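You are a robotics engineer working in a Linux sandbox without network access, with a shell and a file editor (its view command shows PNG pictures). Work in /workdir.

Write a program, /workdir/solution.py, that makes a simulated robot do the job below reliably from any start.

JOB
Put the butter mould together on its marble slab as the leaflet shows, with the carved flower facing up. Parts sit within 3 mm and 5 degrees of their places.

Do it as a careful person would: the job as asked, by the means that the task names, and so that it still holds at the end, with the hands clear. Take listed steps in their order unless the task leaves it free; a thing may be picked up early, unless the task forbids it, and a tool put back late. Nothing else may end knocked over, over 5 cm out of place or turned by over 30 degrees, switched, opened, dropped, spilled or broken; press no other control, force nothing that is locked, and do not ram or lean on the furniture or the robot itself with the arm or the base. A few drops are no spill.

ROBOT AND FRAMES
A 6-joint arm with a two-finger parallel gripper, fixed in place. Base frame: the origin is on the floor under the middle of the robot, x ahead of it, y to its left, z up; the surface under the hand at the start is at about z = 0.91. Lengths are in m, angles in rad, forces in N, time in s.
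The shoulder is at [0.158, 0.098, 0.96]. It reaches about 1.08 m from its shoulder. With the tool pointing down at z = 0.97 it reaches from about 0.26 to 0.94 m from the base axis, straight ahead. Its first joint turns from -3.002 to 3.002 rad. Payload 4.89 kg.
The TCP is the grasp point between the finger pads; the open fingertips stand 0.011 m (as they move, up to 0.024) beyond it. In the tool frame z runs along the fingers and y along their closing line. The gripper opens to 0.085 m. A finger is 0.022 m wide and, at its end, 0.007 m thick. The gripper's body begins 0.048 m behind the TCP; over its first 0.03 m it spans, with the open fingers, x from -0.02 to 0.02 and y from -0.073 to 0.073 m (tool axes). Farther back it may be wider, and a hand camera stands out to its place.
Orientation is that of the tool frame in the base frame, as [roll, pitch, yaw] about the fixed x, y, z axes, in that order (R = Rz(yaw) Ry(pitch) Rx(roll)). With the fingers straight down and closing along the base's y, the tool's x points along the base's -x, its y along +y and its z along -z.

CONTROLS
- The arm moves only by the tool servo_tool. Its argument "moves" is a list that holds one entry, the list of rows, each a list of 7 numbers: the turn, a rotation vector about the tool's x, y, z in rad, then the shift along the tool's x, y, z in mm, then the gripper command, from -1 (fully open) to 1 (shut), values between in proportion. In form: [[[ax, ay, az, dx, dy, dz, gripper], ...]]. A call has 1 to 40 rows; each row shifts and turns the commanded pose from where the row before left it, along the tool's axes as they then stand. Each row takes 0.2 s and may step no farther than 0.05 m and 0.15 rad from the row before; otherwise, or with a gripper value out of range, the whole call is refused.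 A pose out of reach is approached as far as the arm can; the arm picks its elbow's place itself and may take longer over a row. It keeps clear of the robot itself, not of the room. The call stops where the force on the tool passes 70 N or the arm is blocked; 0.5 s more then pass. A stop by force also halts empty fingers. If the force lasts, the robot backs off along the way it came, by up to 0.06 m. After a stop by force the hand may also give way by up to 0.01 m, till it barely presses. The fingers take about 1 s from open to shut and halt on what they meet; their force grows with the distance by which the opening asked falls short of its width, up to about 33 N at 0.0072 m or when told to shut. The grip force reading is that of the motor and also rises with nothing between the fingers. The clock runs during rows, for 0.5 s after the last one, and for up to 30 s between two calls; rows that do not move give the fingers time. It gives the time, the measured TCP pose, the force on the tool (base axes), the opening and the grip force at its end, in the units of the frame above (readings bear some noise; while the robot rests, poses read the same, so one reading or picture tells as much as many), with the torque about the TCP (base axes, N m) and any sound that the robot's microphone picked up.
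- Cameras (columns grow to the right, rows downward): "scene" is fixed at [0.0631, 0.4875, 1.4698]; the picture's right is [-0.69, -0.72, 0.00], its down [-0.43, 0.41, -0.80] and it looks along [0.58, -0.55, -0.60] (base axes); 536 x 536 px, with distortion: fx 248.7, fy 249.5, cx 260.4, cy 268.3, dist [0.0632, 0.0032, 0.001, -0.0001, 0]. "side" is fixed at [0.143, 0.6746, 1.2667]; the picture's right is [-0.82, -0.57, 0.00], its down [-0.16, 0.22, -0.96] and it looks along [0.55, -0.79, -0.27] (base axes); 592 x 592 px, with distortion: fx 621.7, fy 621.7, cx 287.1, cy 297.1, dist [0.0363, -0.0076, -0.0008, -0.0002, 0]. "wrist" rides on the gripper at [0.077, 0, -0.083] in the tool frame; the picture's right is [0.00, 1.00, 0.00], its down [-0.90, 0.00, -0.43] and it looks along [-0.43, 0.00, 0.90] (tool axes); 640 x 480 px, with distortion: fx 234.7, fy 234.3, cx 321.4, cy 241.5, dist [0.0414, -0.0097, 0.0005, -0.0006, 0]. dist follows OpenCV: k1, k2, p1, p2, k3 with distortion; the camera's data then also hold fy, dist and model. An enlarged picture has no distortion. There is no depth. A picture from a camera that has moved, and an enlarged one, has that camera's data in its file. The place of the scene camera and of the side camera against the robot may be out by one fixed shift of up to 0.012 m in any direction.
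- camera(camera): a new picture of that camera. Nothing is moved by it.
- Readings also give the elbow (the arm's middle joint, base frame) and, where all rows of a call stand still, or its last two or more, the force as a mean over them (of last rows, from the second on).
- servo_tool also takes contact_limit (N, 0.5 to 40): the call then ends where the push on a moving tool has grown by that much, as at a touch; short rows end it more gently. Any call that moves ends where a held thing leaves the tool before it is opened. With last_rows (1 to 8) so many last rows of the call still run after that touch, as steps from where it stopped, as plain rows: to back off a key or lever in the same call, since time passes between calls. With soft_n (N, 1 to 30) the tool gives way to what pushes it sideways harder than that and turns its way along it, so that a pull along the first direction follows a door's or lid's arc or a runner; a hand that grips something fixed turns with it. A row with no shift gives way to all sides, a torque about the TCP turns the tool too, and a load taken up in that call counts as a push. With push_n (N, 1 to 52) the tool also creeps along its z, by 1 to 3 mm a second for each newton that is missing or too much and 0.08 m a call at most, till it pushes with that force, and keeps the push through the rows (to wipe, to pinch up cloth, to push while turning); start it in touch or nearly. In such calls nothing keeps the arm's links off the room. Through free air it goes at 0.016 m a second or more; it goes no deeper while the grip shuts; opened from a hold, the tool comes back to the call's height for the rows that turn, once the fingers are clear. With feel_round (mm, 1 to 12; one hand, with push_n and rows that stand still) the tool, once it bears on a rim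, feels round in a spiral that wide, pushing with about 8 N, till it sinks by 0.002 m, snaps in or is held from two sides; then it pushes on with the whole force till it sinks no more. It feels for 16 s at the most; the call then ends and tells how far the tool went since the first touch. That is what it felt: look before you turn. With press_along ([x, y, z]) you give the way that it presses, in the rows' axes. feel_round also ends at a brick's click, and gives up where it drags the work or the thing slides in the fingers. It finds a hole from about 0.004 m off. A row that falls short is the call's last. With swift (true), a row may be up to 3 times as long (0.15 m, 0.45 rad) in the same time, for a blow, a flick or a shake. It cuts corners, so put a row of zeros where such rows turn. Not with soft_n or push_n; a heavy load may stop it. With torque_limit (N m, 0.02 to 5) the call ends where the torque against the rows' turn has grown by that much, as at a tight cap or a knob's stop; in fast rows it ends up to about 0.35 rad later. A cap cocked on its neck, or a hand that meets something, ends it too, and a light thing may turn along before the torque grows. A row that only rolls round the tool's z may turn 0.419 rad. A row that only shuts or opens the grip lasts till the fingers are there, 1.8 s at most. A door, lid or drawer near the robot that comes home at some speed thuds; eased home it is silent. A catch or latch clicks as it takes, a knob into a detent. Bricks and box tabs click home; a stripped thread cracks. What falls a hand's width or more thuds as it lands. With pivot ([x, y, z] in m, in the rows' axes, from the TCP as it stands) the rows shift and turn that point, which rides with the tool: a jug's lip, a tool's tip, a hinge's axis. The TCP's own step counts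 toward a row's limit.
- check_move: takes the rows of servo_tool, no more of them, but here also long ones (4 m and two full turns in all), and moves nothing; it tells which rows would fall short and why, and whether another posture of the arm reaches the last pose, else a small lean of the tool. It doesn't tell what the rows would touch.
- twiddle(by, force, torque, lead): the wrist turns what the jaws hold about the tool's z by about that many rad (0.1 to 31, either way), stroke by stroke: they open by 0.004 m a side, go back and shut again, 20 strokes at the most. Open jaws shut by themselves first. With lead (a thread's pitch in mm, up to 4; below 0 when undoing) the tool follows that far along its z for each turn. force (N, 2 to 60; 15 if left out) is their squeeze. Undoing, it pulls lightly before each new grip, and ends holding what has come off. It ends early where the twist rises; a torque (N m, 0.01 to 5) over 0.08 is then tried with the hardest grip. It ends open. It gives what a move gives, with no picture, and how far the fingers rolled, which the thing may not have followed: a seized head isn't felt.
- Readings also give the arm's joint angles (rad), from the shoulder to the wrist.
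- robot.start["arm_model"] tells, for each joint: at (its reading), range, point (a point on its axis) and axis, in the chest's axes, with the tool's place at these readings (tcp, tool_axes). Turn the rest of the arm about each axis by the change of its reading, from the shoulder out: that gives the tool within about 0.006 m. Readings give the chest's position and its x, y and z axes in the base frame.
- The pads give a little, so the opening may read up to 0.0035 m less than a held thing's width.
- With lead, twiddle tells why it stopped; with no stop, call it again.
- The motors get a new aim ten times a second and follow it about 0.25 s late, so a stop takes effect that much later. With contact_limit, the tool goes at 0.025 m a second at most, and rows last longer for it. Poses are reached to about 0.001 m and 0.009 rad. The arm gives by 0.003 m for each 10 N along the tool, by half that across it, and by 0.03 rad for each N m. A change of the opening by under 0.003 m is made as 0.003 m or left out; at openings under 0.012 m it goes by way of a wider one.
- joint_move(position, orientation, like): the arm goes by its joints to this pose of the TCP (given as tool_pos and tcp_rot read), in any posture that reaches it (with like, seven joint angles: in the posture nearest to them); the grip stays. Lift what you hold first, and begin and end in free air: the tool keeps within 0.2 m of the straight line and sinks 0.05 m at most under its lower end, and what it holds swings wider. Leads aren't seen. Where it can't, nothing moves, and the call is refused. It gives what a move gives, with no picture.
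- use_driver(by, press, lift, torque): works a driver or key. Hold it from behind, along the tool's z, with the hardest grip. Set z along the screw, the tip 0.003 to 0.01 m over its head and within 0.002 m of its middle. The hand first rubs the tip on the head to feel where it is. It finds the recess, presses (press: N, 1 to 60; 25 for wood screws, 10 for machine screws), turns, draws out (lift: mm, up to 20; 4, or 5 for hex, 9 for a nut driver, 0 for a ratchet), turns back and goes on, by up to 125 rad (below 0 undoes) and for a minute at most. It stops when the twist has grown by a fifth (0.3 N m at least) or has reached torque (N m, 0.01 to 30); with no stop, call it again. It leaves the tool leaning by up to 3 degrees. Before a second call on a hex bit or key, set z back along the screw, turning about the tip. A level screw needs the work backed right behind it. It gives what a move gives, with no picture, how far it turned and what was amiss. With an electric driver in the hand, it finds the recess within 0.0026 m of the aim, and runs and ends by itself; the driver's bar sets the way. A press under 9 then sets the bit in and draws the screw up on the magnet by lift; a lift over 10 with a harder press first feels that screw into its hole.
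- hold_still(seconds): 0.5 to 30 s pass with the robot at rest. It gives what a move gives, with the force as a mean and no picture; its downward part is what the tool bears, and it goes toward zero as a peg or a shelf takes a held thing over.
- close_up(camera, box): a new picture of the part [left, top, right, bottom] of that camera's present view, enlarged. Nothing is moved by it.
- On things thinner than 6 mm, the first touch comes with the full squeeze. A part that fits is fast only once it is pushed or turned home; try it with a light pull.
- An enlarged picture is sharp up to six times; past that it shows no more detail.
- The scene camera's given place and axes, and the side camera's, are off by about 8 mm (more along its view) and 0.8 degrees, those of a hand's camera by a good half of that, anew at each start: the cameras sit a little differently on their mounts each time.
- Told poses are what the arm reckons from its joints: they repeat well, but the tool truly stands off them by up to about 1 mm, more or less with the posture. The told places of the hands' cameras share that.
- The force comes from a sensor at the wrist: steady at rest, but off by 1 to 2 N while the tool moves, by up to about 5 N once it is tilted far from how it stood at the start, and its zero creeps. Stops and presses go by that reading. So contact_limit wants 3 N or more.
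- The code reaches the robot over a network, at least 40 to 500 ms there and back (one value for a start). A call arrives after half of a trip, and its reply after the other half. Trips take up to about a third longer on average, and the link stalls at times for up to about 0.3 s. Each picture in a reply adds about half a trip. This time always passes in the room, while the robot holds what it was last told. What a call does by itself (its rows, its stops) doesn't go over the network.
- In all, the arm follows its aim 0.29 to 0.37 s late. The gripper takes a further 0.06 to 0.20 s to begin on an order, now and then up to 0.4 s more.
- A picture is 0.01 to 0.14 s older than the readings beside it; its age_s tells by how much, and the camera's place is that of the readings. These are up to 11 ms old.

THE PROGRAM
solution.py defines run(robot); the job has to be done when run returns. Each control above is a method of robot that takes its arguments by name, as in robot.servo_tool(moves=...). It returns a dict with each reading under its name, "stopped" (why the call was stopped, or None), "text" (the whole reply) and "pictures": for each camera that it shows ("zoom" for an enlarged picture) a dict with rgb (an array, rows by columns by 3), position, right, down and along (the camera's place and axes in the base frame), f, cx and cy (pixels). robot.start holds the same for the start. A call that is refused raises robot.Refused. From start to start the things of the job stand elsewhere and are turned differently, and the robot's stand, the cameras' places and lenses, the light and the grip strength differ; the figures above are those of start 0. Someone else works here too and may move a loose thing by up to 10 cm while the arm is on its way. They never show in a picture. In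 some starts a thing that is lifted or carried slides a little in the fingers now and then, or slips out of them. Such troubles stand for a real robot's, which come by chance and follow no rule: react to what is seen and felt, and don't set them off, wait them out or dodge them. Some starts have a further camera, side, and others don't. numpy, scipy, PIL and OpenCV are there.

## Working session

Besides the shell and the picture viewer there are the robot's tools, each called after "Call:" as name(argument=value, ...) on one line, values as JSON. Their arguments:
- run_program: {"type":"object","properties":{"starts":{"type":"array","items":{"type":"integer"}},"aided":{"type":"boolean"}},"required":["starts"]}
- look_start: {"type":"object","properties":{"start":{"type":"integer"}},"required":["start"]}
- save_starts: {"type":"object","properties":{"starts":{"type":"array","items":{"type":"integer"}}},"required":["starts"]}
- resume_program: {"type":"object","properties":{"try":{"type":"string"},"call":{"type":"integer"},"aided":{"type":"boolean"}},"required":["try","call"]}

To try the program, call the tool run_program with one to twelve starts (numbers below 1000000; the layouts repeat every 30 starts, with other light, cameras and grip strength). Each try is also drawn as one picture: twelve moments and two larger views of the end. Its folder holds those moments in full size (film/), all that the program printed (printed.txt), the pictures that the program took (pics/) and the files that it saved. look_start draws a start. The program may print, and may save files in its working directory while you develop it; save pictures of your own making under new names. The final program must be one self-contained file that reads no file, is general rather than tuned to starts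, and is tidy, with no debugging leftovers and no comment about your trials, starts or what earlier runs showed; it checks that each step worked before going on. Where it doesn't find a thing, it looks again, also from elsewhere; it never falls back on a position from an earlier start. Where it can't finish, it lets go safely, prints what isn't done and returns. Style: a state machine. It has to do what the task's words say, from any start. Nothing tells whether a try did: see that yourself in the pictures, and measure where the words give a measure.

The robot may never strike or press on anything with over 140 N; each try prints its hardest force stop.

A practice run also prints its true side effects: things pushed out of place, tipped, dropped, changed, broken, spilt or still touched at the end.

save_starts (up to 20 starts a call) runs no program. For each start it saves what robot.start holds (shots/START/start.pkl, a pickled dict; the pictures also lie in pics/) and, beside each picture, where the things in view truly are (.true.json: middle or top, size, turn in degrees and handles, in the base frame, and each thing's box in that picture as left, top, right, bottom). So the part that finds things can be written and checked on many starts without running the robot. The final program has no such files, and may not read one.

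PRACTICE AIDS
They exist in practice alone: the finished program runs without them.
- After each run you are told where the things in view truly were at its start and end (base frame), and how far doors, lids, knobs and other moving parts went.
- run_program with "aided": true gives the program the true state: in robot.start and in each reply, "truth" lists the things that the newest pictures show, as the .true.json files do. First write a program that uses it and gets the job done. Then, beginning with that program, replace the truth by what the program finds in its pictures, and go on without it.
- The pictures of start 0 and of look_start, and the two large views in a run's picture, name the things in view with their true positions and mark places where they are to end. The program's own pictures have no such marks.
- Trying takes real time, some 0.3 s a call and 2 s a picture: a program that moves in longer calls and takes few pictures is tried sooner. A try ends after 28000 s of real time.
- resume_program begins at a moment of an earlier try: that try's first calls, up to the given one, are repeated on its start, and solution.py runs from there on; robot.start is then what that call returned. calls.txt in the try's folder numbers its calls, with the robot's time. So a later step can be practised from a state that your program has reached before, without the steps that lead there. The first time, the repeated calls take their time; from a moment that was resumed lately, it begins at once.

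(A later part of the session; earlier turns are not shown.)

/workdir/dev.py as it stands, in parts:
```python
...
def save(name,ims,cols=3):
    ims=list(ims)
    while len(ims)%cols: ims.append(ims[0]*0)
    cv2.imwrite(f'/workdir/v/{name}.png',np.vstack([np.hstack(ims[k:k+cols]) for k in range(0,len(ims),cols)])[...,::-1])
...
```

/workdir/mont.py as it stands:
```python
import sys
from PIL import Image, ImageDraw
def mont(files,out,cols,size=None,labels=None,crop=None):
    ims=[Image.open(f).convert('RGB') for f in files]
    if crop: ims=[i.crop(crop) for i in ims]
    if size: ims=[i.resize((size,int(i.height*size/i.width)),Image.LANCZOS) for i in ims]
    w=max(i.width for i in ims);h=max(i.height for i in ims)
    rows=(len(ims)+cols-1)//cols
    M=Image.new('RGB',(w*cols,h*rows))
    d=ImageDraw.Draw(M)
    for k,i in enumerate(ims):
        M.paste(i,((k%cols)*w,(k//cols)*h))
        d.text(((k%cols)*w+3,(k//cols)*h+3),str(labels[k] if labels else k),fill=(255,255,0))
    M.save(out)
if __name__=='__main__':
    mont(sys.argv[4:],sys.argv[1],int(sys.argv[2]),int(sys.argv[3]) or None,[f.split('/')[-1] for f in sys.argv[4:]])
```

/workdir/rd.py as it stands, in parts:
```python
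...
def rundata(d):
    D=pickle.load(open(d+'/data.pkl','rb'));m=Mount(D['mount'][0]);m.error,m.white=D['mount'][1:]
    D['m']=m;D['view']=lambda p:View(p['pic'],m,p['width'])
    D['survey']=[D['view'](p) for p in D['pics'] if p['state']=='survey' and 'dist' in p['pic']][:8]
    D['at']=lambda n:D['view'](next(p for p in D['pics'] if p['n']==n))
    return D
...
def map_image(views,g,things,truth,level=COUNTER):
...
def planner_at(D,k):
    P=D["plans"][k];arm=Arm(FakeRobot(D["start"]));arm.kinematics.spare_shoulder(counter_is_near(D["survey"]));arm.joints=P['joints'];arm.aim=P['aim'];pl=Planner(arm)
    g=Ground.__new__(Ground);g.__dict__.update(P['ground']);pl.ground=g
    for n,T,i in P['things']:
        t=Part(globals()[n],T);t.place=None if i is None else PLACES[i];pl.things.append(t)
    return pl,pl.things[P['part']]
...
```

View /workdir/runs/018_start21/film.png

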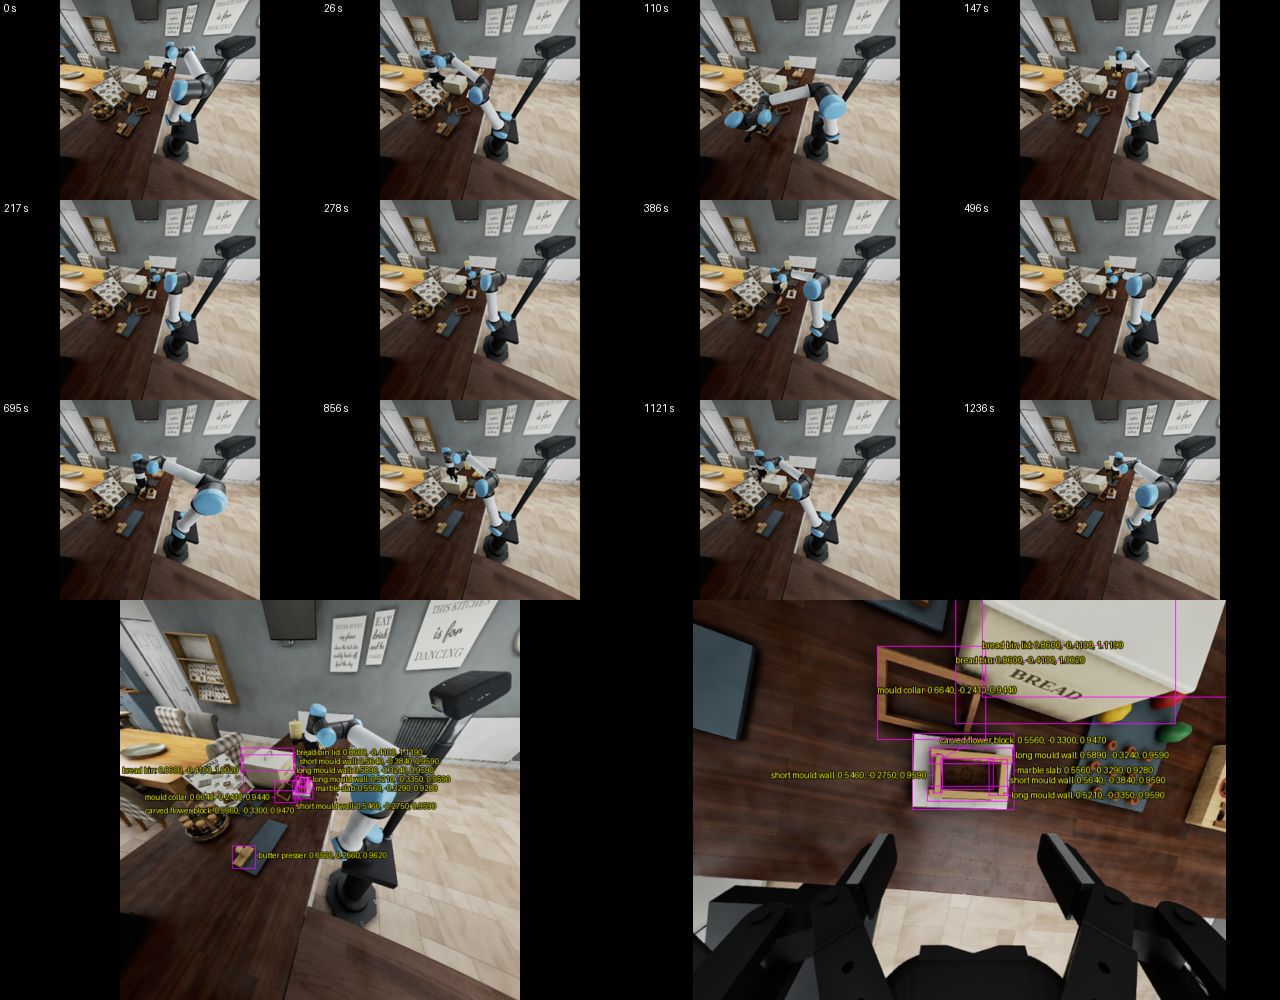

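```bash
cd /workdir && sed -n '/^inspect.*COLLAR/,$p' runs/018_start21/log.txt | cut -c1-330 | head -50; echo; sed -n '/^inspect.*LONG/,/^inspect.*SHORT/p' runs/018_start21/log.txt | grep -v "^    #.* 3  " | cut -c1-170 | sed -n 25,80p
```

```text
inspect #230 t574 COLLAR
    identify 0.83 [ 0.49  0.56  0.83  0.55 -0.02 -0.25]
    identify 0.84 [-0.01  0.   -0.    0.   -0.   -0.  ]
   pose [552.6    8.44 926.83] [0. 0. 1.] tilt 4.8
plan #234 t581 COLLAR
   grip [  6.34 -45.    34.51  23.49   0.   178.46] 28 -> collar
take #234 t581 COLLAR
    #235 t592 40  [-14.66 -11.29 -86.18  -0.06   0.3   -7.7 ] F [0.1 0.4 0.4] M [-0.06  0.02 -0.02] w28.1 
    #236 t593 3  [-15.37  -4.52 -78.42   0.14  -0.02   0.05] F [0.3 0.5 0.6] M [-0.09  0.07  0.01] w28.1 
    fit #237 COLLAR 0.90 [-0.14 -1.25  0.1  -0.15  0.02  0.05]
    #238 t598 21 {'contact_limit': 5} [-2.3  -0.67 -0.11  0.3  -0.    0.05] F [0.1 0.1 0. ] M [-0.03  0.03  0.  ] w28.1 
    #239 t601 5  [-2.39 -0.74 -0.19 -0.11 -0.06 -0.  ] F [0.2 0.3 0.5] M [-0.03  0.01  0.03] w12.1 
    #240 t602 5   F [ 0.1  1.  -0.7] M [-0.17  0.02  0.  ] w12.1 
    #241 t604 5   F [ 0.4  0.6 -0.6] M [-0.12  0.06 -0.02] w12.1 
carry #241 t604 COLLAR
    fit #244 COLLAR 0.29 [ 0.06 -0.41 -0.06 -0.09  0.01 -0.33]
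  TROUBLE the part has shifted too far in the fingers
recover #244 t620 COLLAR
    #245 t622 5  [  0.8   57.2  122.97   0.02  -0.21 -90.19] F [-0.1 -0.3 -0.8] M [ 0.04  0.07 -0.  ] w12.1 
    #246 t624 5  [  1.12  56.56 177.87   0.02  -0.21 -90.19] F [-0.2 -0.2 -1.7] M [ 0.05  0.03 -0.04] w12.1 
set_down #246 t624 COLLAR
    #247 t626 22  [126.23 -58.2  195.32   0.11  -0.58   5.06] F [ 0.8 -0.2  0.4] M [-0.02  0.08  0.01] w0.0 stopped in row 7: the held thing left the tool; the commande
  TROUBLE the part has slipped out of the fingers
recover #247 t626 COLLAR
    #248 t628 3   F [-0.  -0.4 -0.1] M [0.01 0.04 0.01] w28.1 
survey #248 t628 COLLAR
   found [('SLAB', [556.0, -328.0, 929.0], [0.0, 0.0, 1.0]), ('PRESSER', [657.0, 268.0, 963.0], [0.0, 0.0, 1.0])]
choose #266 t661 
  TROUBLE the collar is not in sight
recover #266 t661 COLLAR
    #267 t672 3   F [ 0.2 -0.3  0.5] M [-0.04  0.12 -0.01] w85.0 
survey #267 t672 COLLAR
   found [('SLAB', [556.0, -328.0, 929.0], [0.0, 0.0, 1.0]), ('PRESSER', [657.0, 268.0, 963.0], [0.0, 0.0, 1.0]), ('COLLAR', [660.0, -240.0, 952.0], [0.0, 0.0, 1.0])]
choose #284 t711 
inspect #284 t711 COLLAR
    identify 0.49 [-1.5  -0.44 -2.38 -1.51 -0.67 -0.54]
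    identify 0.49 [ 0.04 -0.02  0.05  0.02  0.05  0.03]
  TROUBLE the part is no longer where it was seen
recover #288 t729 COLLAR
    #289 t730 3   F [0.5 0.2 0.4] M [-0.07  0.12 -0.02] w85.0 
survey #289 t730 COLLAR
   found [('SLAB', [556.0, -328.0, 929.0], [0.0, 0.0, 1.0]), ('PRESSER', [657.0, 268.0, 963.0], [0.0, 0.0, 1.0])]
choose #308 t774 
  TROUBLE the collar is not in sight
recover #308 t774 COLLAR
    #309 t783 3   F [-0.1  0.2  0.3] M [-0.04  0.06  0.  ] w85.0 
survey #309 t783 COLLAR
   found [('SLAB', [556.0, -328.0, 929.0], [0.0, 0.0, 1.0]), ('PRESSER', [657.0, 268.0, 963.0], [0.0, 0.0, 1.0]), ('COLLAR', [651.0, -241.0, 954.0], [0.0, 0.0, 1.0])]
choose #328 t829 
inspect #328 t829 COLLAR

    fit #78 LONG_WALL 0.91 [ 1.    0.12  0.03  0.22 -0.24 -0.34]
   result [ 0. -0.  0. -0. -0.  0.] True
choose #78 t229 
inspect #78 t229 LONG_WALL
    identify 0.95 [-0.22  0.37 -0.21 -0.   -0.    0.13]
   pose [720.22  27.8  944.35] [0. 0. 1.] tilt 0.0
plan #82 t237 LONG_WALL
   grip [  20.    0.   80.    0.   -0. -180.] 28 -> long wall
take #82 t237 LONG_WALL
    #83 t246 40  [  6.48  10.13 -97.15   0.12   0.39 -25.47] F [0.2 0.1 0. ] M [ 0.    0.05 -0.02] w28.5 
    #84 t249 7  [  0.28   0.29 -79.55   0.09   0.23  -0.2 ] F [-0.1 -0.3  0.4] M [0.05 0.02 0.  ] w28.5 
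    fit #85 LONG_WALL 0.95 [ 0.   -0.59  0.08  0.03  0.02  0.02]
    #86 t254 21 {'contact_limit': 5} [-1.12 -0.15  0.02  0.06  0.24 -0.18] F [-0.7  0.2  0.1] M [-0.04 -0.09  0.01] w28.5 
    #87 t256 5  [-1.16 -0.05 -0.08  0.06  0.24 -0.18] F [-0.3  0.3  0.2] M [-0.03 -0.05  0.01] w12.1 
    #88 t258 5   F [-0.2  0.3 -0.7] M [-0.01 -0.01 -0.01] w12.1 
    #89 t260 5   F [ 0.4  0.  -0.8] M [ 0.01  0.08 -0.02] w12.1 
carry #89 t260 LONG_WALL
    SLID [ 6.43  0.   -4.25  0.   -6.    0.  ]
    fit #91 LONG_WALL 0.90 [-0.11 -0.05 -0.02  0.06 -0.06 -0.21]
    fit #92 SLAB 0.96 [ 0.16 -0.49  0.13  0.   -0.04  0.03]
    fit #94 LONG_WALL 0.90 [-0.47 -0.1   0.04 -0.08  0.07 -0.07]
    fit #95 SLAB 0.96 [ 0.13  0.03 -0.01  0.   -0.05 -0.01]
insert #95 t271 LONG_WALL
    #96 t278 38 {'contact_limit': 4} [-0.5   0.85 10.55  0.38  0.38  0.03] F [ 0.5 -0.6  0.6] M [-0.   -0.01  0.02] w12.1 stopped in row 29: the force on the tool changed
    #98 t282 14 {'contact_limit': 4} [-1.02  0.78 10.85  0.38  0.38 -0.09] F [ 0.2  0.5 -0.3] M [-0.05 -0.05  0.02] w12.1 stopped in row 6: the force on the tool changed 
    #100 t285 14 {'contact_limit': 4} [-0.36  1.78 10.24  0.38  0.38 -0.09] F [ 0.3 -0.  -0.2] M [-0.05 -0.06  0.  ] w12.1 stopped in row 6: the force on the tool changed
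    #102 t288 14 {'contact_limit': 4} [-0.73 -0.69  9.52  0.15  0.55 -0.01] F [ 0.1 -0.3 -0.8] M [ 0.    0.01 -0.02] w12.1 stopped in row 7: the force on the tool changed
    #104 t292 13 {'contact_limit': 4} [0.36 1.03 9.31 0.26 0.03 0.04] F [ 0.6 -0.4 -0. ] M [ 0.02 -0.04 -0.01] w12.1 stopped in row 6: the force on the tool changed by as
    #106 t295 13 {'contact_limit': 4} [-0.71  0.64  8.62  0.21  0.32  0.05] F [ 0.1 -0.4 -0.9] M [-0.07  0.02 -0.02] w12.1 stopped in row 6: the force on the tool changed
    #108 t299 13 {'contact_limit': 4} [ 0.31  1.5   6.36  0.32  0.66 -0.03] F [-0.2 -0.7 -0.3] M [ 0.05 -0.07 -0.01] w12.1 stopped in row 8: the force on the tool changed
    #110 t303 10 {'contact_limit': 4} [-0.34  1.28  4.3   0.26  0.26  0.04] F [ 0.1 -0.   1.4] M [-0.05 -0.01 -0.03] w12.1 stopped in row 8: the force on the tool changed
    #112 t306 9 {'contact_limit': 4} [ 0.99  2.56  4.2   0.26  0.03 -0.02] F [-0.5 -0.6  0.4] M [ 0.01 -0.05 -0.04] w12.1 stopped in row 6: the force on the tool changed 
    #114 t309 9 {'contact_limit': 4} [1.06 0.86 4.15 0.32 0.15 0.03] F [-0.2 -0.2  0.4] M [-0.06 -0.08 -0.01] w12.1 stopped in row 6: the force on the tool changed by as 
    #116 t313 9 {'contact_limit': 4} [2.36 0.91 4.2  0.26 0.03 0.04] F [-0.3 -0.2  0.5] M [ 0.01 -0.14  0.  ] w12.1 stopped in row 6: the force on the tool changed by as 
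    #118 t316 8 {'contact_limit': 4} [0.08 1.64 4.35 0.26 0.15 0.04] F [-0.1 -0.4  0.7] M [ 0.    0.01 -0.03] w12.1 stopped in row 6: the force on the tool changed by as 
    #120 t319 9 {'contact_limit': 4} [1.74 2.2  4.4  0.32 0.03 0.03] F [-0.2 -0.7  0.1] M [ 0.04 -0.12 -0.03] w12.1 stopped in row 6: the force on the tool changed by as 
    #122 t323 9 {'contact_limit': 4} [0.68 1.17 4.1  0.26 0.03 0.04] F [-0.1 -0.3 -0.1] M [ 0.07 -0.05 -0.  ] w12.1 stopped in row 6: the force on the tool changed by as 
    #124 t326 9 {'contact_limit': 4} [ 0.19  2.06  4.3   0.32  0.03 -0.02] F [-0.7 -0.3  0.3] M [-0.01 -0.09 -0.01] w12.1 stopped in row 6: the force on the tool changed 
    #126 t329 9 {'contact_limit': 4} [ 2.21  0.73  4.2   0.32  0.03 -0.02] F [ 0.3 -0.5  0.7] M [ 0.06 -0.04 -0.  ] w12.1 stopped in row 6: the force on the tool changed 
    #128 t333 9 {'contact_limit': 4} [ 1.06  3.05  4.69  0.21  0.26 -0.07] F [ 0.7 -0.5  0.3] M [ 0.01  0.11 -0.02] w12.1 stopped in row 6: the force on the tool changed 
    #130 t336 9 {'contact_limit': 4} [ 0.36 -0.34  4.57  0.26  0.43 -0.08] F [-0.6 -0.   0.6] M [-0.02 -0.12 -0.03] w12.1 stopped in row 6: the force on the tool changed 
    #132 t339 9 {'contact_limit': 4} [ 2.46  0.94  4.54  0.32  0.38 -0.08] F [-0.5 -0.   0.4] M [-0.04 -0.05 -0.02] w12.1 stopped in row 6: the force on the tool changed 
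    #134 t343 9 {'contact_limit': 4} [-1.14  1.71  4.77  0.26  0.43 -0.08] F [ 0.2 -0.1  1.1] M [ 0.01  0.06 -0.02] w12.1 stopped in row 6: the force on the tool changed 
    #136 t346 9 {'contact_limit': 4} [ 2.97  2.42  4.69  0.26  0.26 -0.07] F [-0.  -0.  -0.2] M [-0.03 -0.07  0.  ] w12.1 stopped in row 6: the force on the tool changed 
    #138 t349 9 {'contact_limit': 4} [-1.29  0.96  4.72  0.26  0.32 -0.08] F [-0.2  0.   0.5] M [-0.06 -0.02  0.  ] w12.1 stopped in row 5: the force on the tool changed 
    #140 t352 10 {'contact_limit': 4} [-1.68  1.73  4.82  0.26  0.32 -0.08] F [-0.5 -0.5  0.1] M [ 0.01 -0.1   0.  ] w12.1 stopped in row 6: the force on the tool changed
    #142 t356 9 {'contact_limit': 4} [ 3.33  0.85  4.69  0.26  0.26 -0.07] F [-0.  -0.2  0.9] M [ 0.05 -0.06 -0.01] w12.1 stopped in row 6: the force on the tool changed 
  TROUBLE the part does not go in
recover #142 t356 LONG_WALL
    #143 t358 5  [ 3.28  0.89 29.62  0.26  0.32 -0.08] F [-0.2 -0.2 -0.8] M [ 0.01 -0.04 -0.02] w12.1 
    #144 t360 5  [ 3.15  1.01 84.82  0.26  0.32 -0.08] F [-0.1 -0.3 -1.3] M [ 0.   -0.04 -0.01] w12.1 
set_down #144 t360 LONG_WALL
    #145 t363 12  [-0.21 -0.51 39.37  0.07 -0.04  0.21] F [ 0.  -0.2 -0.8] M [ 0.01 -0.01 -0.02] w12.1 
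    SLID [-5.94 -0.03  2.28 -0.03  5.5   0.  ]
    fit #146 LONG_WALL 0.90 [ 0.52 -0.35 -0.08 -0.33 -0.12 -0.07]
    #147 t365 5  [ 0.65 -0.32 14.47 -0.03  0.06  0.15] F [ 0.  -0.3 -0.5] M [ 0.01 -0.02  0.01] w12.1 
```

```bash
cd /workdir && awk '/^take #5[0-9].*LONG|^take #6[0-9].*LONG/{p=1} p' runs/018_start17/log.txt | grep -v "^    #[0-9]* t[0-9]* 3  " | cut -c1-150 | head -44; echo;  sed -n '/^take.*PRESSER/,$p' runs/018_start15/log.txt | grep -v "^    #[0-9]* t[0-9]* 3  " | cut -c1-150 | head -56
```

```text
take #54 t153 LONG_WALL
    #55 t163 40  [  5.75 -10.33 -96.41  -0.01  -0.12  23.83] F [ 0.4 -0.7  0.5] M [0.1  0.05 0.01] w28.4 
    #56 t165 7  [  0.35  -1.61 -79.51  -0.02  -0.11   0.23] F [ 0.1 -0.5  0.4] M [0.07 0.   0.  ] w28.4 
    fit #57 LONG_WALL 0.96 [-0.68 -1.04  0.19  0.07  0.03  0.05]
    #58 t170 21 {'contact_limit': 5} [-0.89 -0.99  0.47 -0.1  -0.08  0.27] F [ 0.2 -0.8 -0.1] M [0.12 0.02 0.  ] w28.4 
    #59 t173 5  [-0.89 -0.99  0.47 -0.05 -0.08 -0.24] F [ 0.5 -0.6  0.4] M [ 0.06  0.07 -0.01] w11.9 
    #60 t174 5   F [ 0.4 -0.7 -0.5] M [ 0.08  0.04 -0.01] w11.9 
    #61 t176 5   F [ 0.4 -0.7 -0.7] M [0.09 0.04 0.  ] w11.9 
carry #61 t176 LONG_WALL
    fit #63 LONG_WALL 0.85 [-0.07 -0.33  0.01 -0.14 -0.05 -0.23]
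    fit #64 SLAB 0.96 [ 0.17  0.75 -0.06  0.06 -0.01 -0.02]
    fit #66 LONG_WALL 0.87 [ 0.15 -0.14  0.01 -0.17 -0.06 -0.07]
    fit #67 SLAB 0.95 [ 0.04  0.1   0.11  0.05 -0.02  0.04]
    fit #69 LONG_WALL 0.86 [ 0.03 -0.06  0.02 -0.08 -0.06 -0.02]
    fit #70 SLAB 0.97 [ 0.02 -0.1  -0.05  0.06  0.   -0.01]
insert #70 t189 LONG_WALL
    #71 t196 37 {'contact_limit': 4} [-0.43  0.   10.21 -0.02 -0.36  0.05] F [-0.7 -0.1  0.7] M [-0.   -0.17 -0.  ] w11.9 stopped in row 29: the force
    #73 t199 14 {'contact_limit': 4} [-0.46 -0.09 10.11 -0.02 -0.36  0.05] F [-0.5 -0.3  0.5] M [ 0.01 -0.13 -0.01] w11.9 stopped in row 6: the force 
    #75 t202 14 {'contact_limit': 4} [-0.81  0.37 10.25  0.04 -0.24  0.05] F [-0.7 -2.   1. ] M [-0.05 -0.18 -0.06] w11.9 stopped in row 6: the force 
    #77 t206 14 {'contact_limit': 4} [ 0.09  0.03 10.17  0.21 -0.19  0.17] F [-0.6 -0.6  0.9] M [ 0.04 -0.16 -0.02] w11.9 stopped in row 6: the force 
    #79 t209 14 {'contact_limit': 4} [ 0.5   0.01 10.37  0.21 -0.19  0.17] F [-1.  -0.1  0.5] M [-0.   -0.14 -0.  ] w11.9 stopped in row 5: the force 
    #81 t212 14 {'contact_limit': 4} [-3.2   0.46  9.1   0.21 -0.07  0.05] F [-1.4 -1.3  0.2] M [ 0.11 -0.09 -0.03] w11.9 stopped in row 7: the force 
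    #83 t215 13 {'contact_limit': 4} [ 1.26  0.59 10.28  0.1  -0.19  0.05] F [-1.1 -1.3  0.1] M [-0.04 -0.12 -0.03] w11.9 stopped in row 4: the force 
    #85 t218 14 {'contact_limit': 4} [-1.46 -0.2  10.27  0.21 -0.19  0.17] F [-0.2 -0.4  1.1] M [ 0.03 -0.1  -0.  ] w11.9 stopped in row 6: the force 
    #87 t221 14 {'contact_limit': 4} [-2.12  0.69 10.07  0.21 -0.19  0.05] F [-0.9 -1.2  0.9] M [ 0.05 -0.2  -0.02] w11.9 stopped in row 6: the force 
    #89 t224 14 {'contact_limit': 4} [ 0.5   0.01 10.37  0.21 -0.19  0.17] F [-1.3 -0.2  0.9] M [ 0.   -0.18 -0.01] w11.9 stopped in row 5: the force 
    #91 t228 14 {'contact_limit': 4} [-0.93  1.21 10.11 -0.3  -0.07  0.06] F [-1.4 -0.9  0.7] M [ 0.04 -0.17  0.03] w11.9 stopped in row 6: the force 
    #93 t231 14 {'contact_limit': 4} [-0.09 -1.03 10.27  0.1  -0.19  0.23] F [-1.2  0.3  0.8] M [-0.05 -0.16 -0.03] w11.9 stopped in row 5: the force 
    #95 t234 14 {'contact_limit': 4} [ 0.73 -0.46 10.27  0.1  -0.19  0.23] F [-1.  -0.5  0.9] M [ 0.04 -0.17 -0.  ] w11.9 stopped in row 6: the force 
    #97 t237 14 {'contact_limit': 4} [-2.15  0.06  9.87  0.1  -0.19  0.23] F [-0.9 -0.   0.4] M [-0.1  -0.12 -0.02] w11.9 stopped in row 5: the force 
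    #99 t240 14 {'contact_limit': 4} [ 1.32  0.36 10.37  0.04 -0.19  0.11] F [-0.5 -1.9  0.5] M [-0.07 -0.14 -0.06] w11.9 stopped in row 5: the force 
    #101 t243 14 {'contact_limit': 4} [-3.48  0.18  8.94  0.1   0.04  0.23] F [-1.4 -0.4 -0.4] M [ 0.03 -0.06  0.01] w11.9 stopped in row 7: the force
    #103 t246 13 {'contact_limit': 4} [-2.33  0.41  9.99  0.1  -0.13  0.23] F [-0.9 -0.7  0.9] M [ 0.04 -0.19 -0.01] w11.9 stopped in row 5: the force
    #105 t250 14 {'contact_limit': 4} [ 0.95 -0.05 10.17  0.15 -0.19  0.28] F [-1.  -0.8  1.2] M [ 0.09 -0.21 -0.01] w11.9 stopped in row 6: the force
  TROUBLE the part does not go in
recover #105 t250 LONG_WALL
    #106 t251 5  [ 1.14 -0.99 34.91  0.21 -0.07  0.28] F [-1.  -0.2 -0.3] M [ 0.03 -0.15 -0.01] w11.9 
    #107 t253 5  [ 0.72 -0.14 90.31  0.15 -0.07  0.28] F [-1.  -0.5 -0.7] M [ 0.07 -0.14 -0.02] w11.9 
set_down #107 t253 LONG_WALL
    #108 t258 19  [ 0.36  0.63 40.18  0.1   0.01  0.03] F [-0.7 -0.4 -0.3] M [ 0.05 -0.12  0.  ] w11.9 
    SLID [ 11.28   0.12  -9.06   0.06 -10.5   -0.07]
    fit #109 LONG_WALL 0.92 [-0.53  0.18  0.24  0.16  0.11  0.07]
    #110 t260 4  [-0.28 -1.22 14.36 -0.32  0.11  0.06] F [-0.1 -0.2  0. ] M [ 0.02 -0.06 -0.01] w11.9 
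    #111 t264 22 {'contact_limit': 3} [-0.21 -1.12  0.21 -0.32 -0.01  0.06] F [-0.6 -0.8  0.8] M [ 0.11 -0.14 -0.03] w11.9 stopped in row 17: the forc

take #253 t648 PRESSER
    #254 t656 34  [ -0.11   0.83 -79.17   0.03   0.11   0.18] F [ 0.1  0.7 -0.4] M [-0.09  0.01  0.01] w55.1 
    fit #255 PRESSER 0.91 [-0.35 -0.51  0.04 -0.01  0.01  0.04]
    #256 t662 21 {'contact_limit': 5} [-0.68 -0.86  0.87  0.1   0.12  0.22] F [ 0.2 -0.6  0.2] M [0.1  0.01 0.  ] w55.1 
    #257 t664 5  [-0.68 -0.86  0.77  0.1   0.12  0.22] F [ 0.3 -0.3  0.1] M [0.04 0.08 0.03] w32.1 
    #258 t666 5   F [-0.1  0.4 -1.4] M [-0.05 -0.03  0.  ] w32.1 
    #259 t668 5   F [-0.1 -0.1 -1.3] M [ 0.01 -0.04 -0.01] w32.1 
carry #259 t668 PRESSER
    fit #261 PRESSER 0.32 [ 0.1   0.05  0.    0.01 -0.01  0.6 ]
    fit #261 PRESSER 0.63 [ 0.48  0.13 -0.1   0.05 -0.06  1.46]
    fit #261 PRESSER 0.25 [ 0.2  -0.31  0.03 -0.1  -0.04 -0.85]
    fit #261 PRESSER 0.62 [ 0.62  0.25 -0.04  0.1  -0.09 -0.94]
    fit #261 PRESSER 0.25 [-0.04  0.19 -0.01  0.06  0.01  0.94]
    fit #261 PRESSER 0.39 [ 0.23 -0.27 -0.04 -0.07 -0.02 -0.59]
    fit #261 PRESSER 0.17 [ 0.13  0.2  -0.01  0.06 -0.01 -0.  ]
    fit #262 SLAB 0.84 [ 0.23 -0.6  -0.08  0.    0.03  0.05]
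    fit #264 PRESSER 0.61 [ 0.05  0.07 -0.02  0.03  0.01 -0.18]
    fit #264 PRESSER 0.54 [ 0.08 -0.09 -0.01 -0.02 -0.01 -3.29]
    fit #264 PRESSER 0.64 [ 0.04 -0.26 -0.08 -0.09  0.01  1.69]
    fit #264 PRESSER 0.33 [ 0.43 -0.13 -0.02 -0.02 -0.06 -0.07]
    fit #264 PRESSER 0.33 [ 0.38 -0.   -0.01 -0.   -0.05  0.57]
    fit #264 PRESSER 0.23 [ 0.12 -0.15 -0.01 -0.04 -0.    0.11]
    fit #264 PRESSER 0.29 [ 0.03  0.04 -0.01  0.01  0.    0.24]
    fit #265 SLAB 0.85 [ 0.2   0.25 -0.04 -0.    0.   -0.07]
insert #265 t676 PRESSER
    #266 t685 40 {'contact_limit': 4} [ 0.77 -0.2   5.58  0.21 -0.24  0.1 ] F [0.4 0.3 0.7] M [-0.01 -0.01  0.01] w31.6 stopped in row 39: the force o
    #268 t689 10 {'contact_limit': 4} [ 0.61 -0.39  5.38  0.09 -0.22  0.1 ] F [ 0.3 -0.7  0.1] M [ 0.08 -0.02 -0.  ] w31.6 stopped in row 6: the force
    #270 t692 9 {'contact_limit': 4} [ 0.9   0.6   5.28  0.09 -0.22  0.1 ] F [ 0.7  0.1 -0. ] M [-0.01  0.05  0.01] w31.6 stopped in row 6: the force 
    #272 t695 10 {'contact_limit': 4} [ 0.59 -1.01  5.58  0.1  -0.17  0.16] F [ 0.4 -0.2 -0.3] M [-0.03  0.01  0.01] w31.6 stopped in row 6: the force
    #274 t698 10 {'contact_limit': 4} [ 1.65 -0.53  5.48  0.1  -0.17  0.1 ] F [ 0.1  0.1 -0.4] M [-0.04  0.    0.02] w31.6 stopped in row 6: the force
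    #276 t702 10 {'contact_limit': 4} [-0.25 -0.15  5.38  0.1  -0.17  0.16] F [ 0.5 -0.4  0.3] M [0.06 0.04 0.01] w31.6 stopped in row 6: the force on
    #278 t705 9 {'contact_limit': 4} [ 2.37  0.03  5.58  0.1  -0.17  0.16] F [-0.1 -0.1 -0.4] M [-0.06 -0.03  0.03] w31.6 stopped in row 6: the force 
    #280 t708 10 {'contact_limit': 4} [-1.18 -0.92  5.58  0.1  -0.17  0.1 ] F [ 0.2 -0.5 -0.2] M [ 0.01 -0.01  0.02] w31.6 stopped in row 6: the force
    #282 t711 10 {'contact_limit': 4} [-0.32 -0.08  5.48  0.1  -0.17  0.1 ] F [-0.1  0.4 -0.2] M [-0.08 -0.02  0.  ] w31.6 stopped in row 5: the force
    #284 t715 10 {'contact_limit': 4} [ 1.93 -0.67  5.38  0.1  -0.17  0.16] F [ 0.6  0.8 -0.9] M [-0.07  0.06  0.02] w31.6 stopped in row 6: the force
    #286 t718 9 {'contact_limit': 4} [-0.02  1.05  5.48  0.1  -0.17  0.1 ] F [ 1.1 -0.5 -0.6] M [-0.01  0.15  0.02] w31.6 stopped in row 6: the force 
    #288 t721 10 {'contact_limit': 4} [ 1.07 -2.08  5.48  0.1  -0.17  0.1 ] F [ 0.9 -0.5  0.2] M [0.03 0.13 0.01] w31.6 stopped in row 6: the force on
    #290 t724 10 {'contact_limit': 4} [ 2.44 -0.19  5.48  0.1  -0.17  0.1 ] F [-0.3  0.4 -0.5] M [-0.09 -0.01 -0.01] w31.6 stopped in row 5: the force
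    #292 t727 9 {'contact_limit': 4} [-0.54 -0.71  5.68  0.1  -0.17  0.1 ] F [0.4 0.2 0.3] M [-0.03  0.01  0.02] w31.6 stopped in row 5: the force on 
    #294 t730 9 {'contact_limit': 4} [ 2.45  0.81  5.48  0.1  -0.17  0.16] F [0.4 0.6 0.2] M [-0.13  0.07  0.01] w31.6 stopped in row 6: the force on 
    #296 t734 10 {'contact_limit': 4} [-1.25 -1.13  5.38  0.1  -0.17  0.1 ] F [ 0.7  0.1 -0. ] M [-0.06  0.07  0.01] w31.6 stopped in row 6: the force
    #298 t737 10 {'contact_limit': 4} [-1.38  0.14  5.49  0.1  -0.17  0.1 ] F [ 0.4 -0.6 -0.4] M [0.04 0.02 0.01] w31.6 stopped in row 6: the force on
    #300 t740 10 {'contact_limit': 4} [ 2.14 -1.31  5.28  0.1  -0.17  0.1 ] F [-0.  -0.3  0.4] M [ 0.01 -0.02  0.02] w31.6 stopped in row 6: the force
  TROUBLE the part does not go in
recover #300 t740 PRESSER
    #301 t742 5  [ 2.38 -1.42 29.78  0.1  -0.17  0.1 ] F [ 0.5  0.2 -1.7] M [-0.05  0.06  0.  ] w31.6 
    #302 t744 5  [ 2.74 -1.51 85.78  0.1  -0.17  0.1 ] F [-0.  -0.1 -1.9] M [ 0.01 -0.02 -0.01] w31.6 
set_down #302 t744 PRESSER
    #303 t748 17  [-0.02 -0.68 39.88 -0.05  0.11 -0.22] F [ 0.7  0.7 -0.8] M [-0.11  0.11  0.02] w31.6 
    fit #304 PRESSER 0.60 [ 0.89  0.33 -0.04  0.13 -0.11  0.67]
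    fit #304 PRESSER 0.59 [ 0.91  0.15 -0.04  0.1  -0.13 -2.99]
    fit #304 PRESSER 0.50 [ 0.18 -0.16 -0.04 -0.05 -0.01  0.76]
    fit #304 PRESSER 0.21 [ 0.38 -0.13 -0.01 -0.02 -0.05 -0.61]
    fit #304 PRESSER 0.26 [ 0.23 -0.   -0.01 -0.   -0.03  0.47]
    fit #304 PRESSER 0.12 [ 0.12 -0.06 -0.01 -0.01 -0.02 -0.05]
    fit #304 PRESSER 0.13 [ 0.14 -0.   -0.   -0.   -0.02  0.06]
```

```bash
cd /workdir && python3 mont.py v/a.png 3 520 runs/018_start21/fit_{091,094,146}_LONG_WALL.jpg runs/018_start21/fit_244_COLLAR.jpg runs/018_start21/fit_237_COLLAR.jpg runs/018_start21/fit_288_COLLAR.jpg
```

```text
(no output)
```

View /workdir/v/a.png

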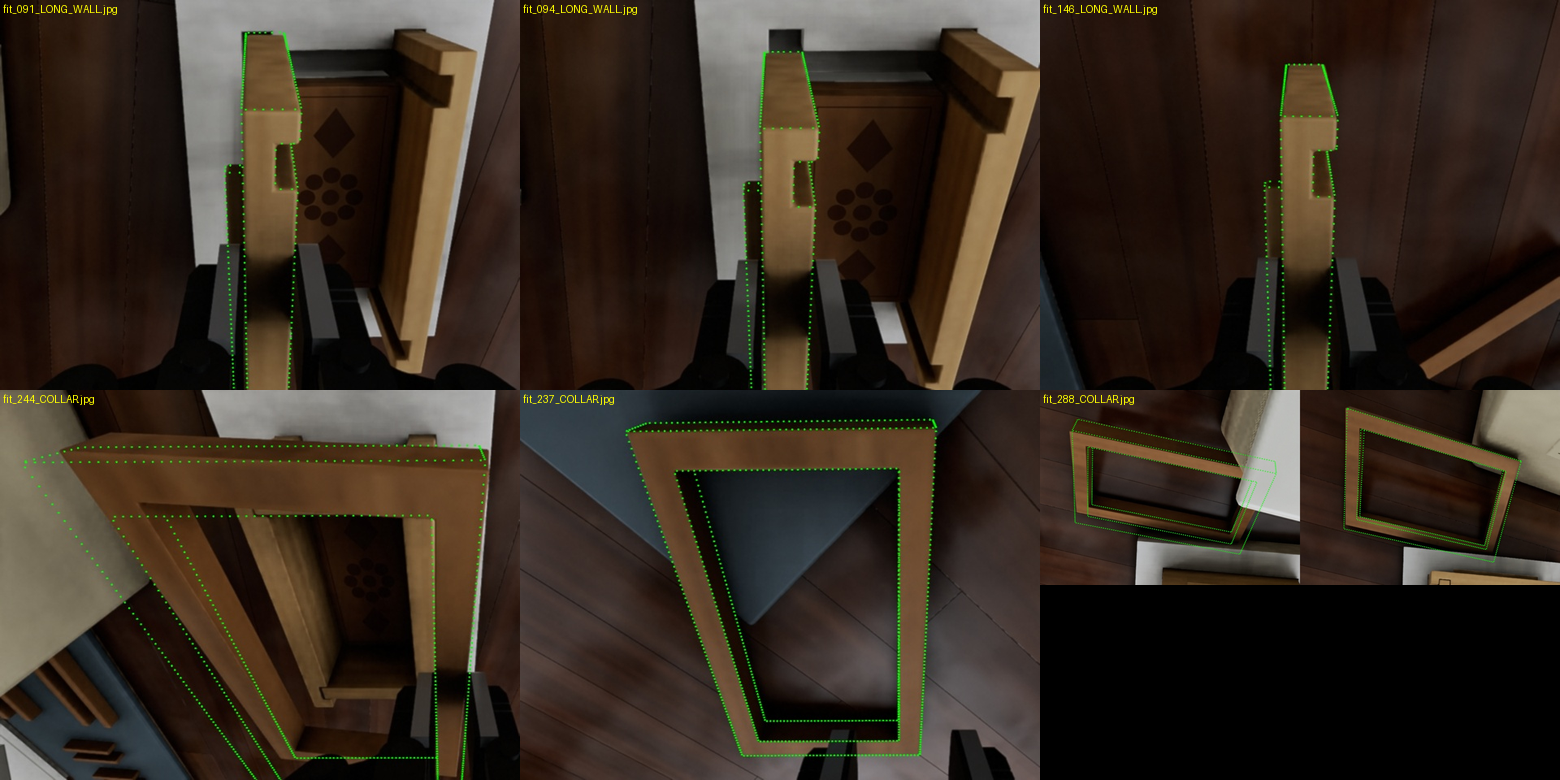

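```bash
cd /workdir && sed -n 3,22p runs/018_start16/log.txt | cut -c1-250; echo; grep -E "^(survey|inspect|plan|carry)|TROUBLE|pose|grip|found" runs/018_start13/log.txt | sed -n 1,75p | cut -c1-200 | grep -v "^survey\|found"
```

```text
choose #26 t60 
inspect #26 t60 BLOCK
    identify 0.96 [-0.83  1.43 -0.37  0.   -0.   -0.2 ]
   pose [509.47 298.   928.7 ] [0. 0. 1.] tilt 0.0
plan #30 t94 BLOCK
   grip [ 33.48   0.    28.29  23.49   0.   178.46] 66 -> flower block
take #30 t94 BLOCK
    #31 t104 40  [-20.41  -0.29 -78.29  -0.06  -0.07   0.12] F [ 1.4  0.2 -0.2] M [-0.04  0.21 -0.05] w66.4 
    #32 t104 1  [-20.43  -0.29 -78.39  -0.06  -0.07   0.12] F [ 1.4  0.2 -0.2] M [-0.05  0.2  -0.06] w66.4 
    fit #33 BLOCK 0.94 [ 0.21 -0.88  0.28  0.    0.06 -0.06]
    #34 t110 22 {'contact_limit': 5} [-1.23  0.81 -5.74 -0.32 -0.06  0.  ] F [0.3 0.1 1.9] M [ 0.06  0.14 -0.05] w66.4 stopped in row 22: the force on the tool changed by as much 
  TROUBLE the fingers met something on their way down
recover #34 t110 BLOCK
    #35 t111 3   F [ 1.3 -0.2  0.7] M [ 0.06  0.18 -0.05] w66.4 
survey #35 t111 BLOCK
   found [('SLAB', [562.0, -249.0, 928.0], [0.0, 0.0, 1.0]), ('COLLAR', [416.0, 137.0, 924.0], [0.0, 0.0, 1.0]), ('BLOCK', [534.0, 278.0, 930.0], [0.0, 0.0, 1.0]), ('PRESSER', [593.0, 291.0, 963.0], [0.0, 0.0, 1.0]), ('LONG_WALL', [871.0, -93.0, 953.
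choose #54 t151 
inspect #54 t151 BLOCK
    identify 0.78 [-1.31  0.72 -0.36 -0.    0.   -0.11]
    identify 0.78 [-0. -0. -0.  0. -0. -0.]

inspect #26 t68 BLOCK
   pose [615.7  195.2  928.06] [0. 0. 1.] tilt 0.0
plan #30 t105 BLOCK
   grip [ 33.48   0.    28.29  23.49   0.   178.46] 66 -> flower block
carry #37 t129 BLOCK
  TROUBLE the part has slipped out of the fingers
inspect #57 t179 BLOCK
   pose [615.58 194.57 928.46] [0. 0. 1.] tilt 0.0
plan #61 t210 BLOCK
   grip [ 33.48   0.    28.29  23.49   0.   178.46] 59 -> flower block
carry #67 t228 BLOCK
inspect #81 t262 LONG_WALL
   pose [ 792.12 -196.94  941.56] [0. 0. 1.] tilt 0.0
plan #85 t271 LONG_WALL
   grip [  20.    0.   80.    0.   -0. -180.] 28 -> long wall
carry #92 t296 LONG_WALL
inspect #106 t325 LONG_WALL
   pose [810.18  67.86 942.07] [0. 0. 1.] tilt 0.0
plan #110 t337 LONG_WALL
  TROUBLE no grip leaves room for the hand
inspect #128 t385 LONG_WALL
   pose [810.17  67.91 941.93] [0. 0. 1.] tilt 0.0
plan #132 t410 LONG_WALL
   grip [  20.    0.   80.    0.   -0. -180.] 28 -> long wall
carry #138 t426 LONG_WALL
  TROUBLE the part has slipped out of the fingers
inspect #158 t473 LONG_WALL
   pose [763.61 -42.03 922.75] [-0. -1. -0.] tilt 20.5
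plan #162 t502 LONG_WALL
  TROUBLE no grip leaves room for the hand
inspect #182 t555 LONG_WALL
   pose [763.58 -42.04 923.19] [-0. -1. -0.] tilt 20.6
plan #186 t585 LONG_WALL
   grip [ 61.02 -18.61  33.    89.    15.69  15.69] 84 -> [533.     0.   921.   -69.28 -69.28  69.28]
inspect #200 t634 LONG_WALL
   pose [500.09   0.68 916.7 ] [-0. -1. -0.] tilt 6.7
plan #204 t642 LONG_WALL
   grip [ 35.45 -18.53  33.    84.92  35.18  35.18] 84 -> [467.     2.5  978.   127.28  -0.   127.28]
inspect #217 t684 LONG_WALL
   pose [498.56  -1.84 977.53] [-1. -0. -0.] tilt 0.0
plan #221 t693 LONG_WALL
   grip [-66.38   0.    67.05   0.   -55.     0.  ] 30 -> [ 498.23    1.77  910.     -0.     -0.   -135.  ]
inspect #234 t732 LONG_WALL
   pose [497.42  -1.45 941.9 ] [0. 0. 1.] tilt 0.0
plan #238 t741 LONG_WALL
   grip [  20.    0.   80.    0.   -0. -180.] 28 -> long wall
carry #245 t764 LONG_WALL
inspect #269 t815 SHORT_WALL
   pose [ 903.86 -100.38  950.53] [0. 0. 1.] tilt 0.0
plan #274 t830 SHORT_WALL
   grip [   0.     0.    68.5    0.    -0.  -180. ] 26 -> short wall
carry #280 t846 SHORT_WALL
  TROUBLE the part has slipped out of the fingers
inspect #298 t890 SHORT_WALL
   pose [ 773.14 -179.2   940.87] [0. 0. 1.] tilt 0.0
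plan #302 t910 SHORT_WALL
   grip [   0.     0.    68.5    0.    -0.  -180. ] 26 -> short wall
carry #308 t928 SHORT_WALL
inspect #323 t968 SHORT_WALL
   pose [903.87 -40.09 950.84] [0. 0. 1.] tilt 0.0
plan #327 t976 SHORT_WALL
   grip [ -6.34   0.    70.51  -0.   -15.    -0.  ] 26 -> short wall
carry #334 t1000 SHORT_WALL
```

```bash
cd /workdir && cat > t_why.py <<'E'
from rd import *
d=sys.argv[1];D=rundata(d);ims=[]
for n in map(int,sys.argv[2:]):
    k=next(k for k,P in enumerate(D['plans']) if P['n']==n)
    pl,part=planner_at(D,k)
    V=[D['view'](p) for p in D['pics'] if p['state']=='survey' and 'dist' in p['pic'] and p['n']<=n][-8:]
    ims.append(map_image(V,pl.ground,pl.things,[])[:600,200:1000])
save('a',ims,2)
E
python3 t_why.py runs/018_start13 110 132 162 186
```

```text
(no output)
```

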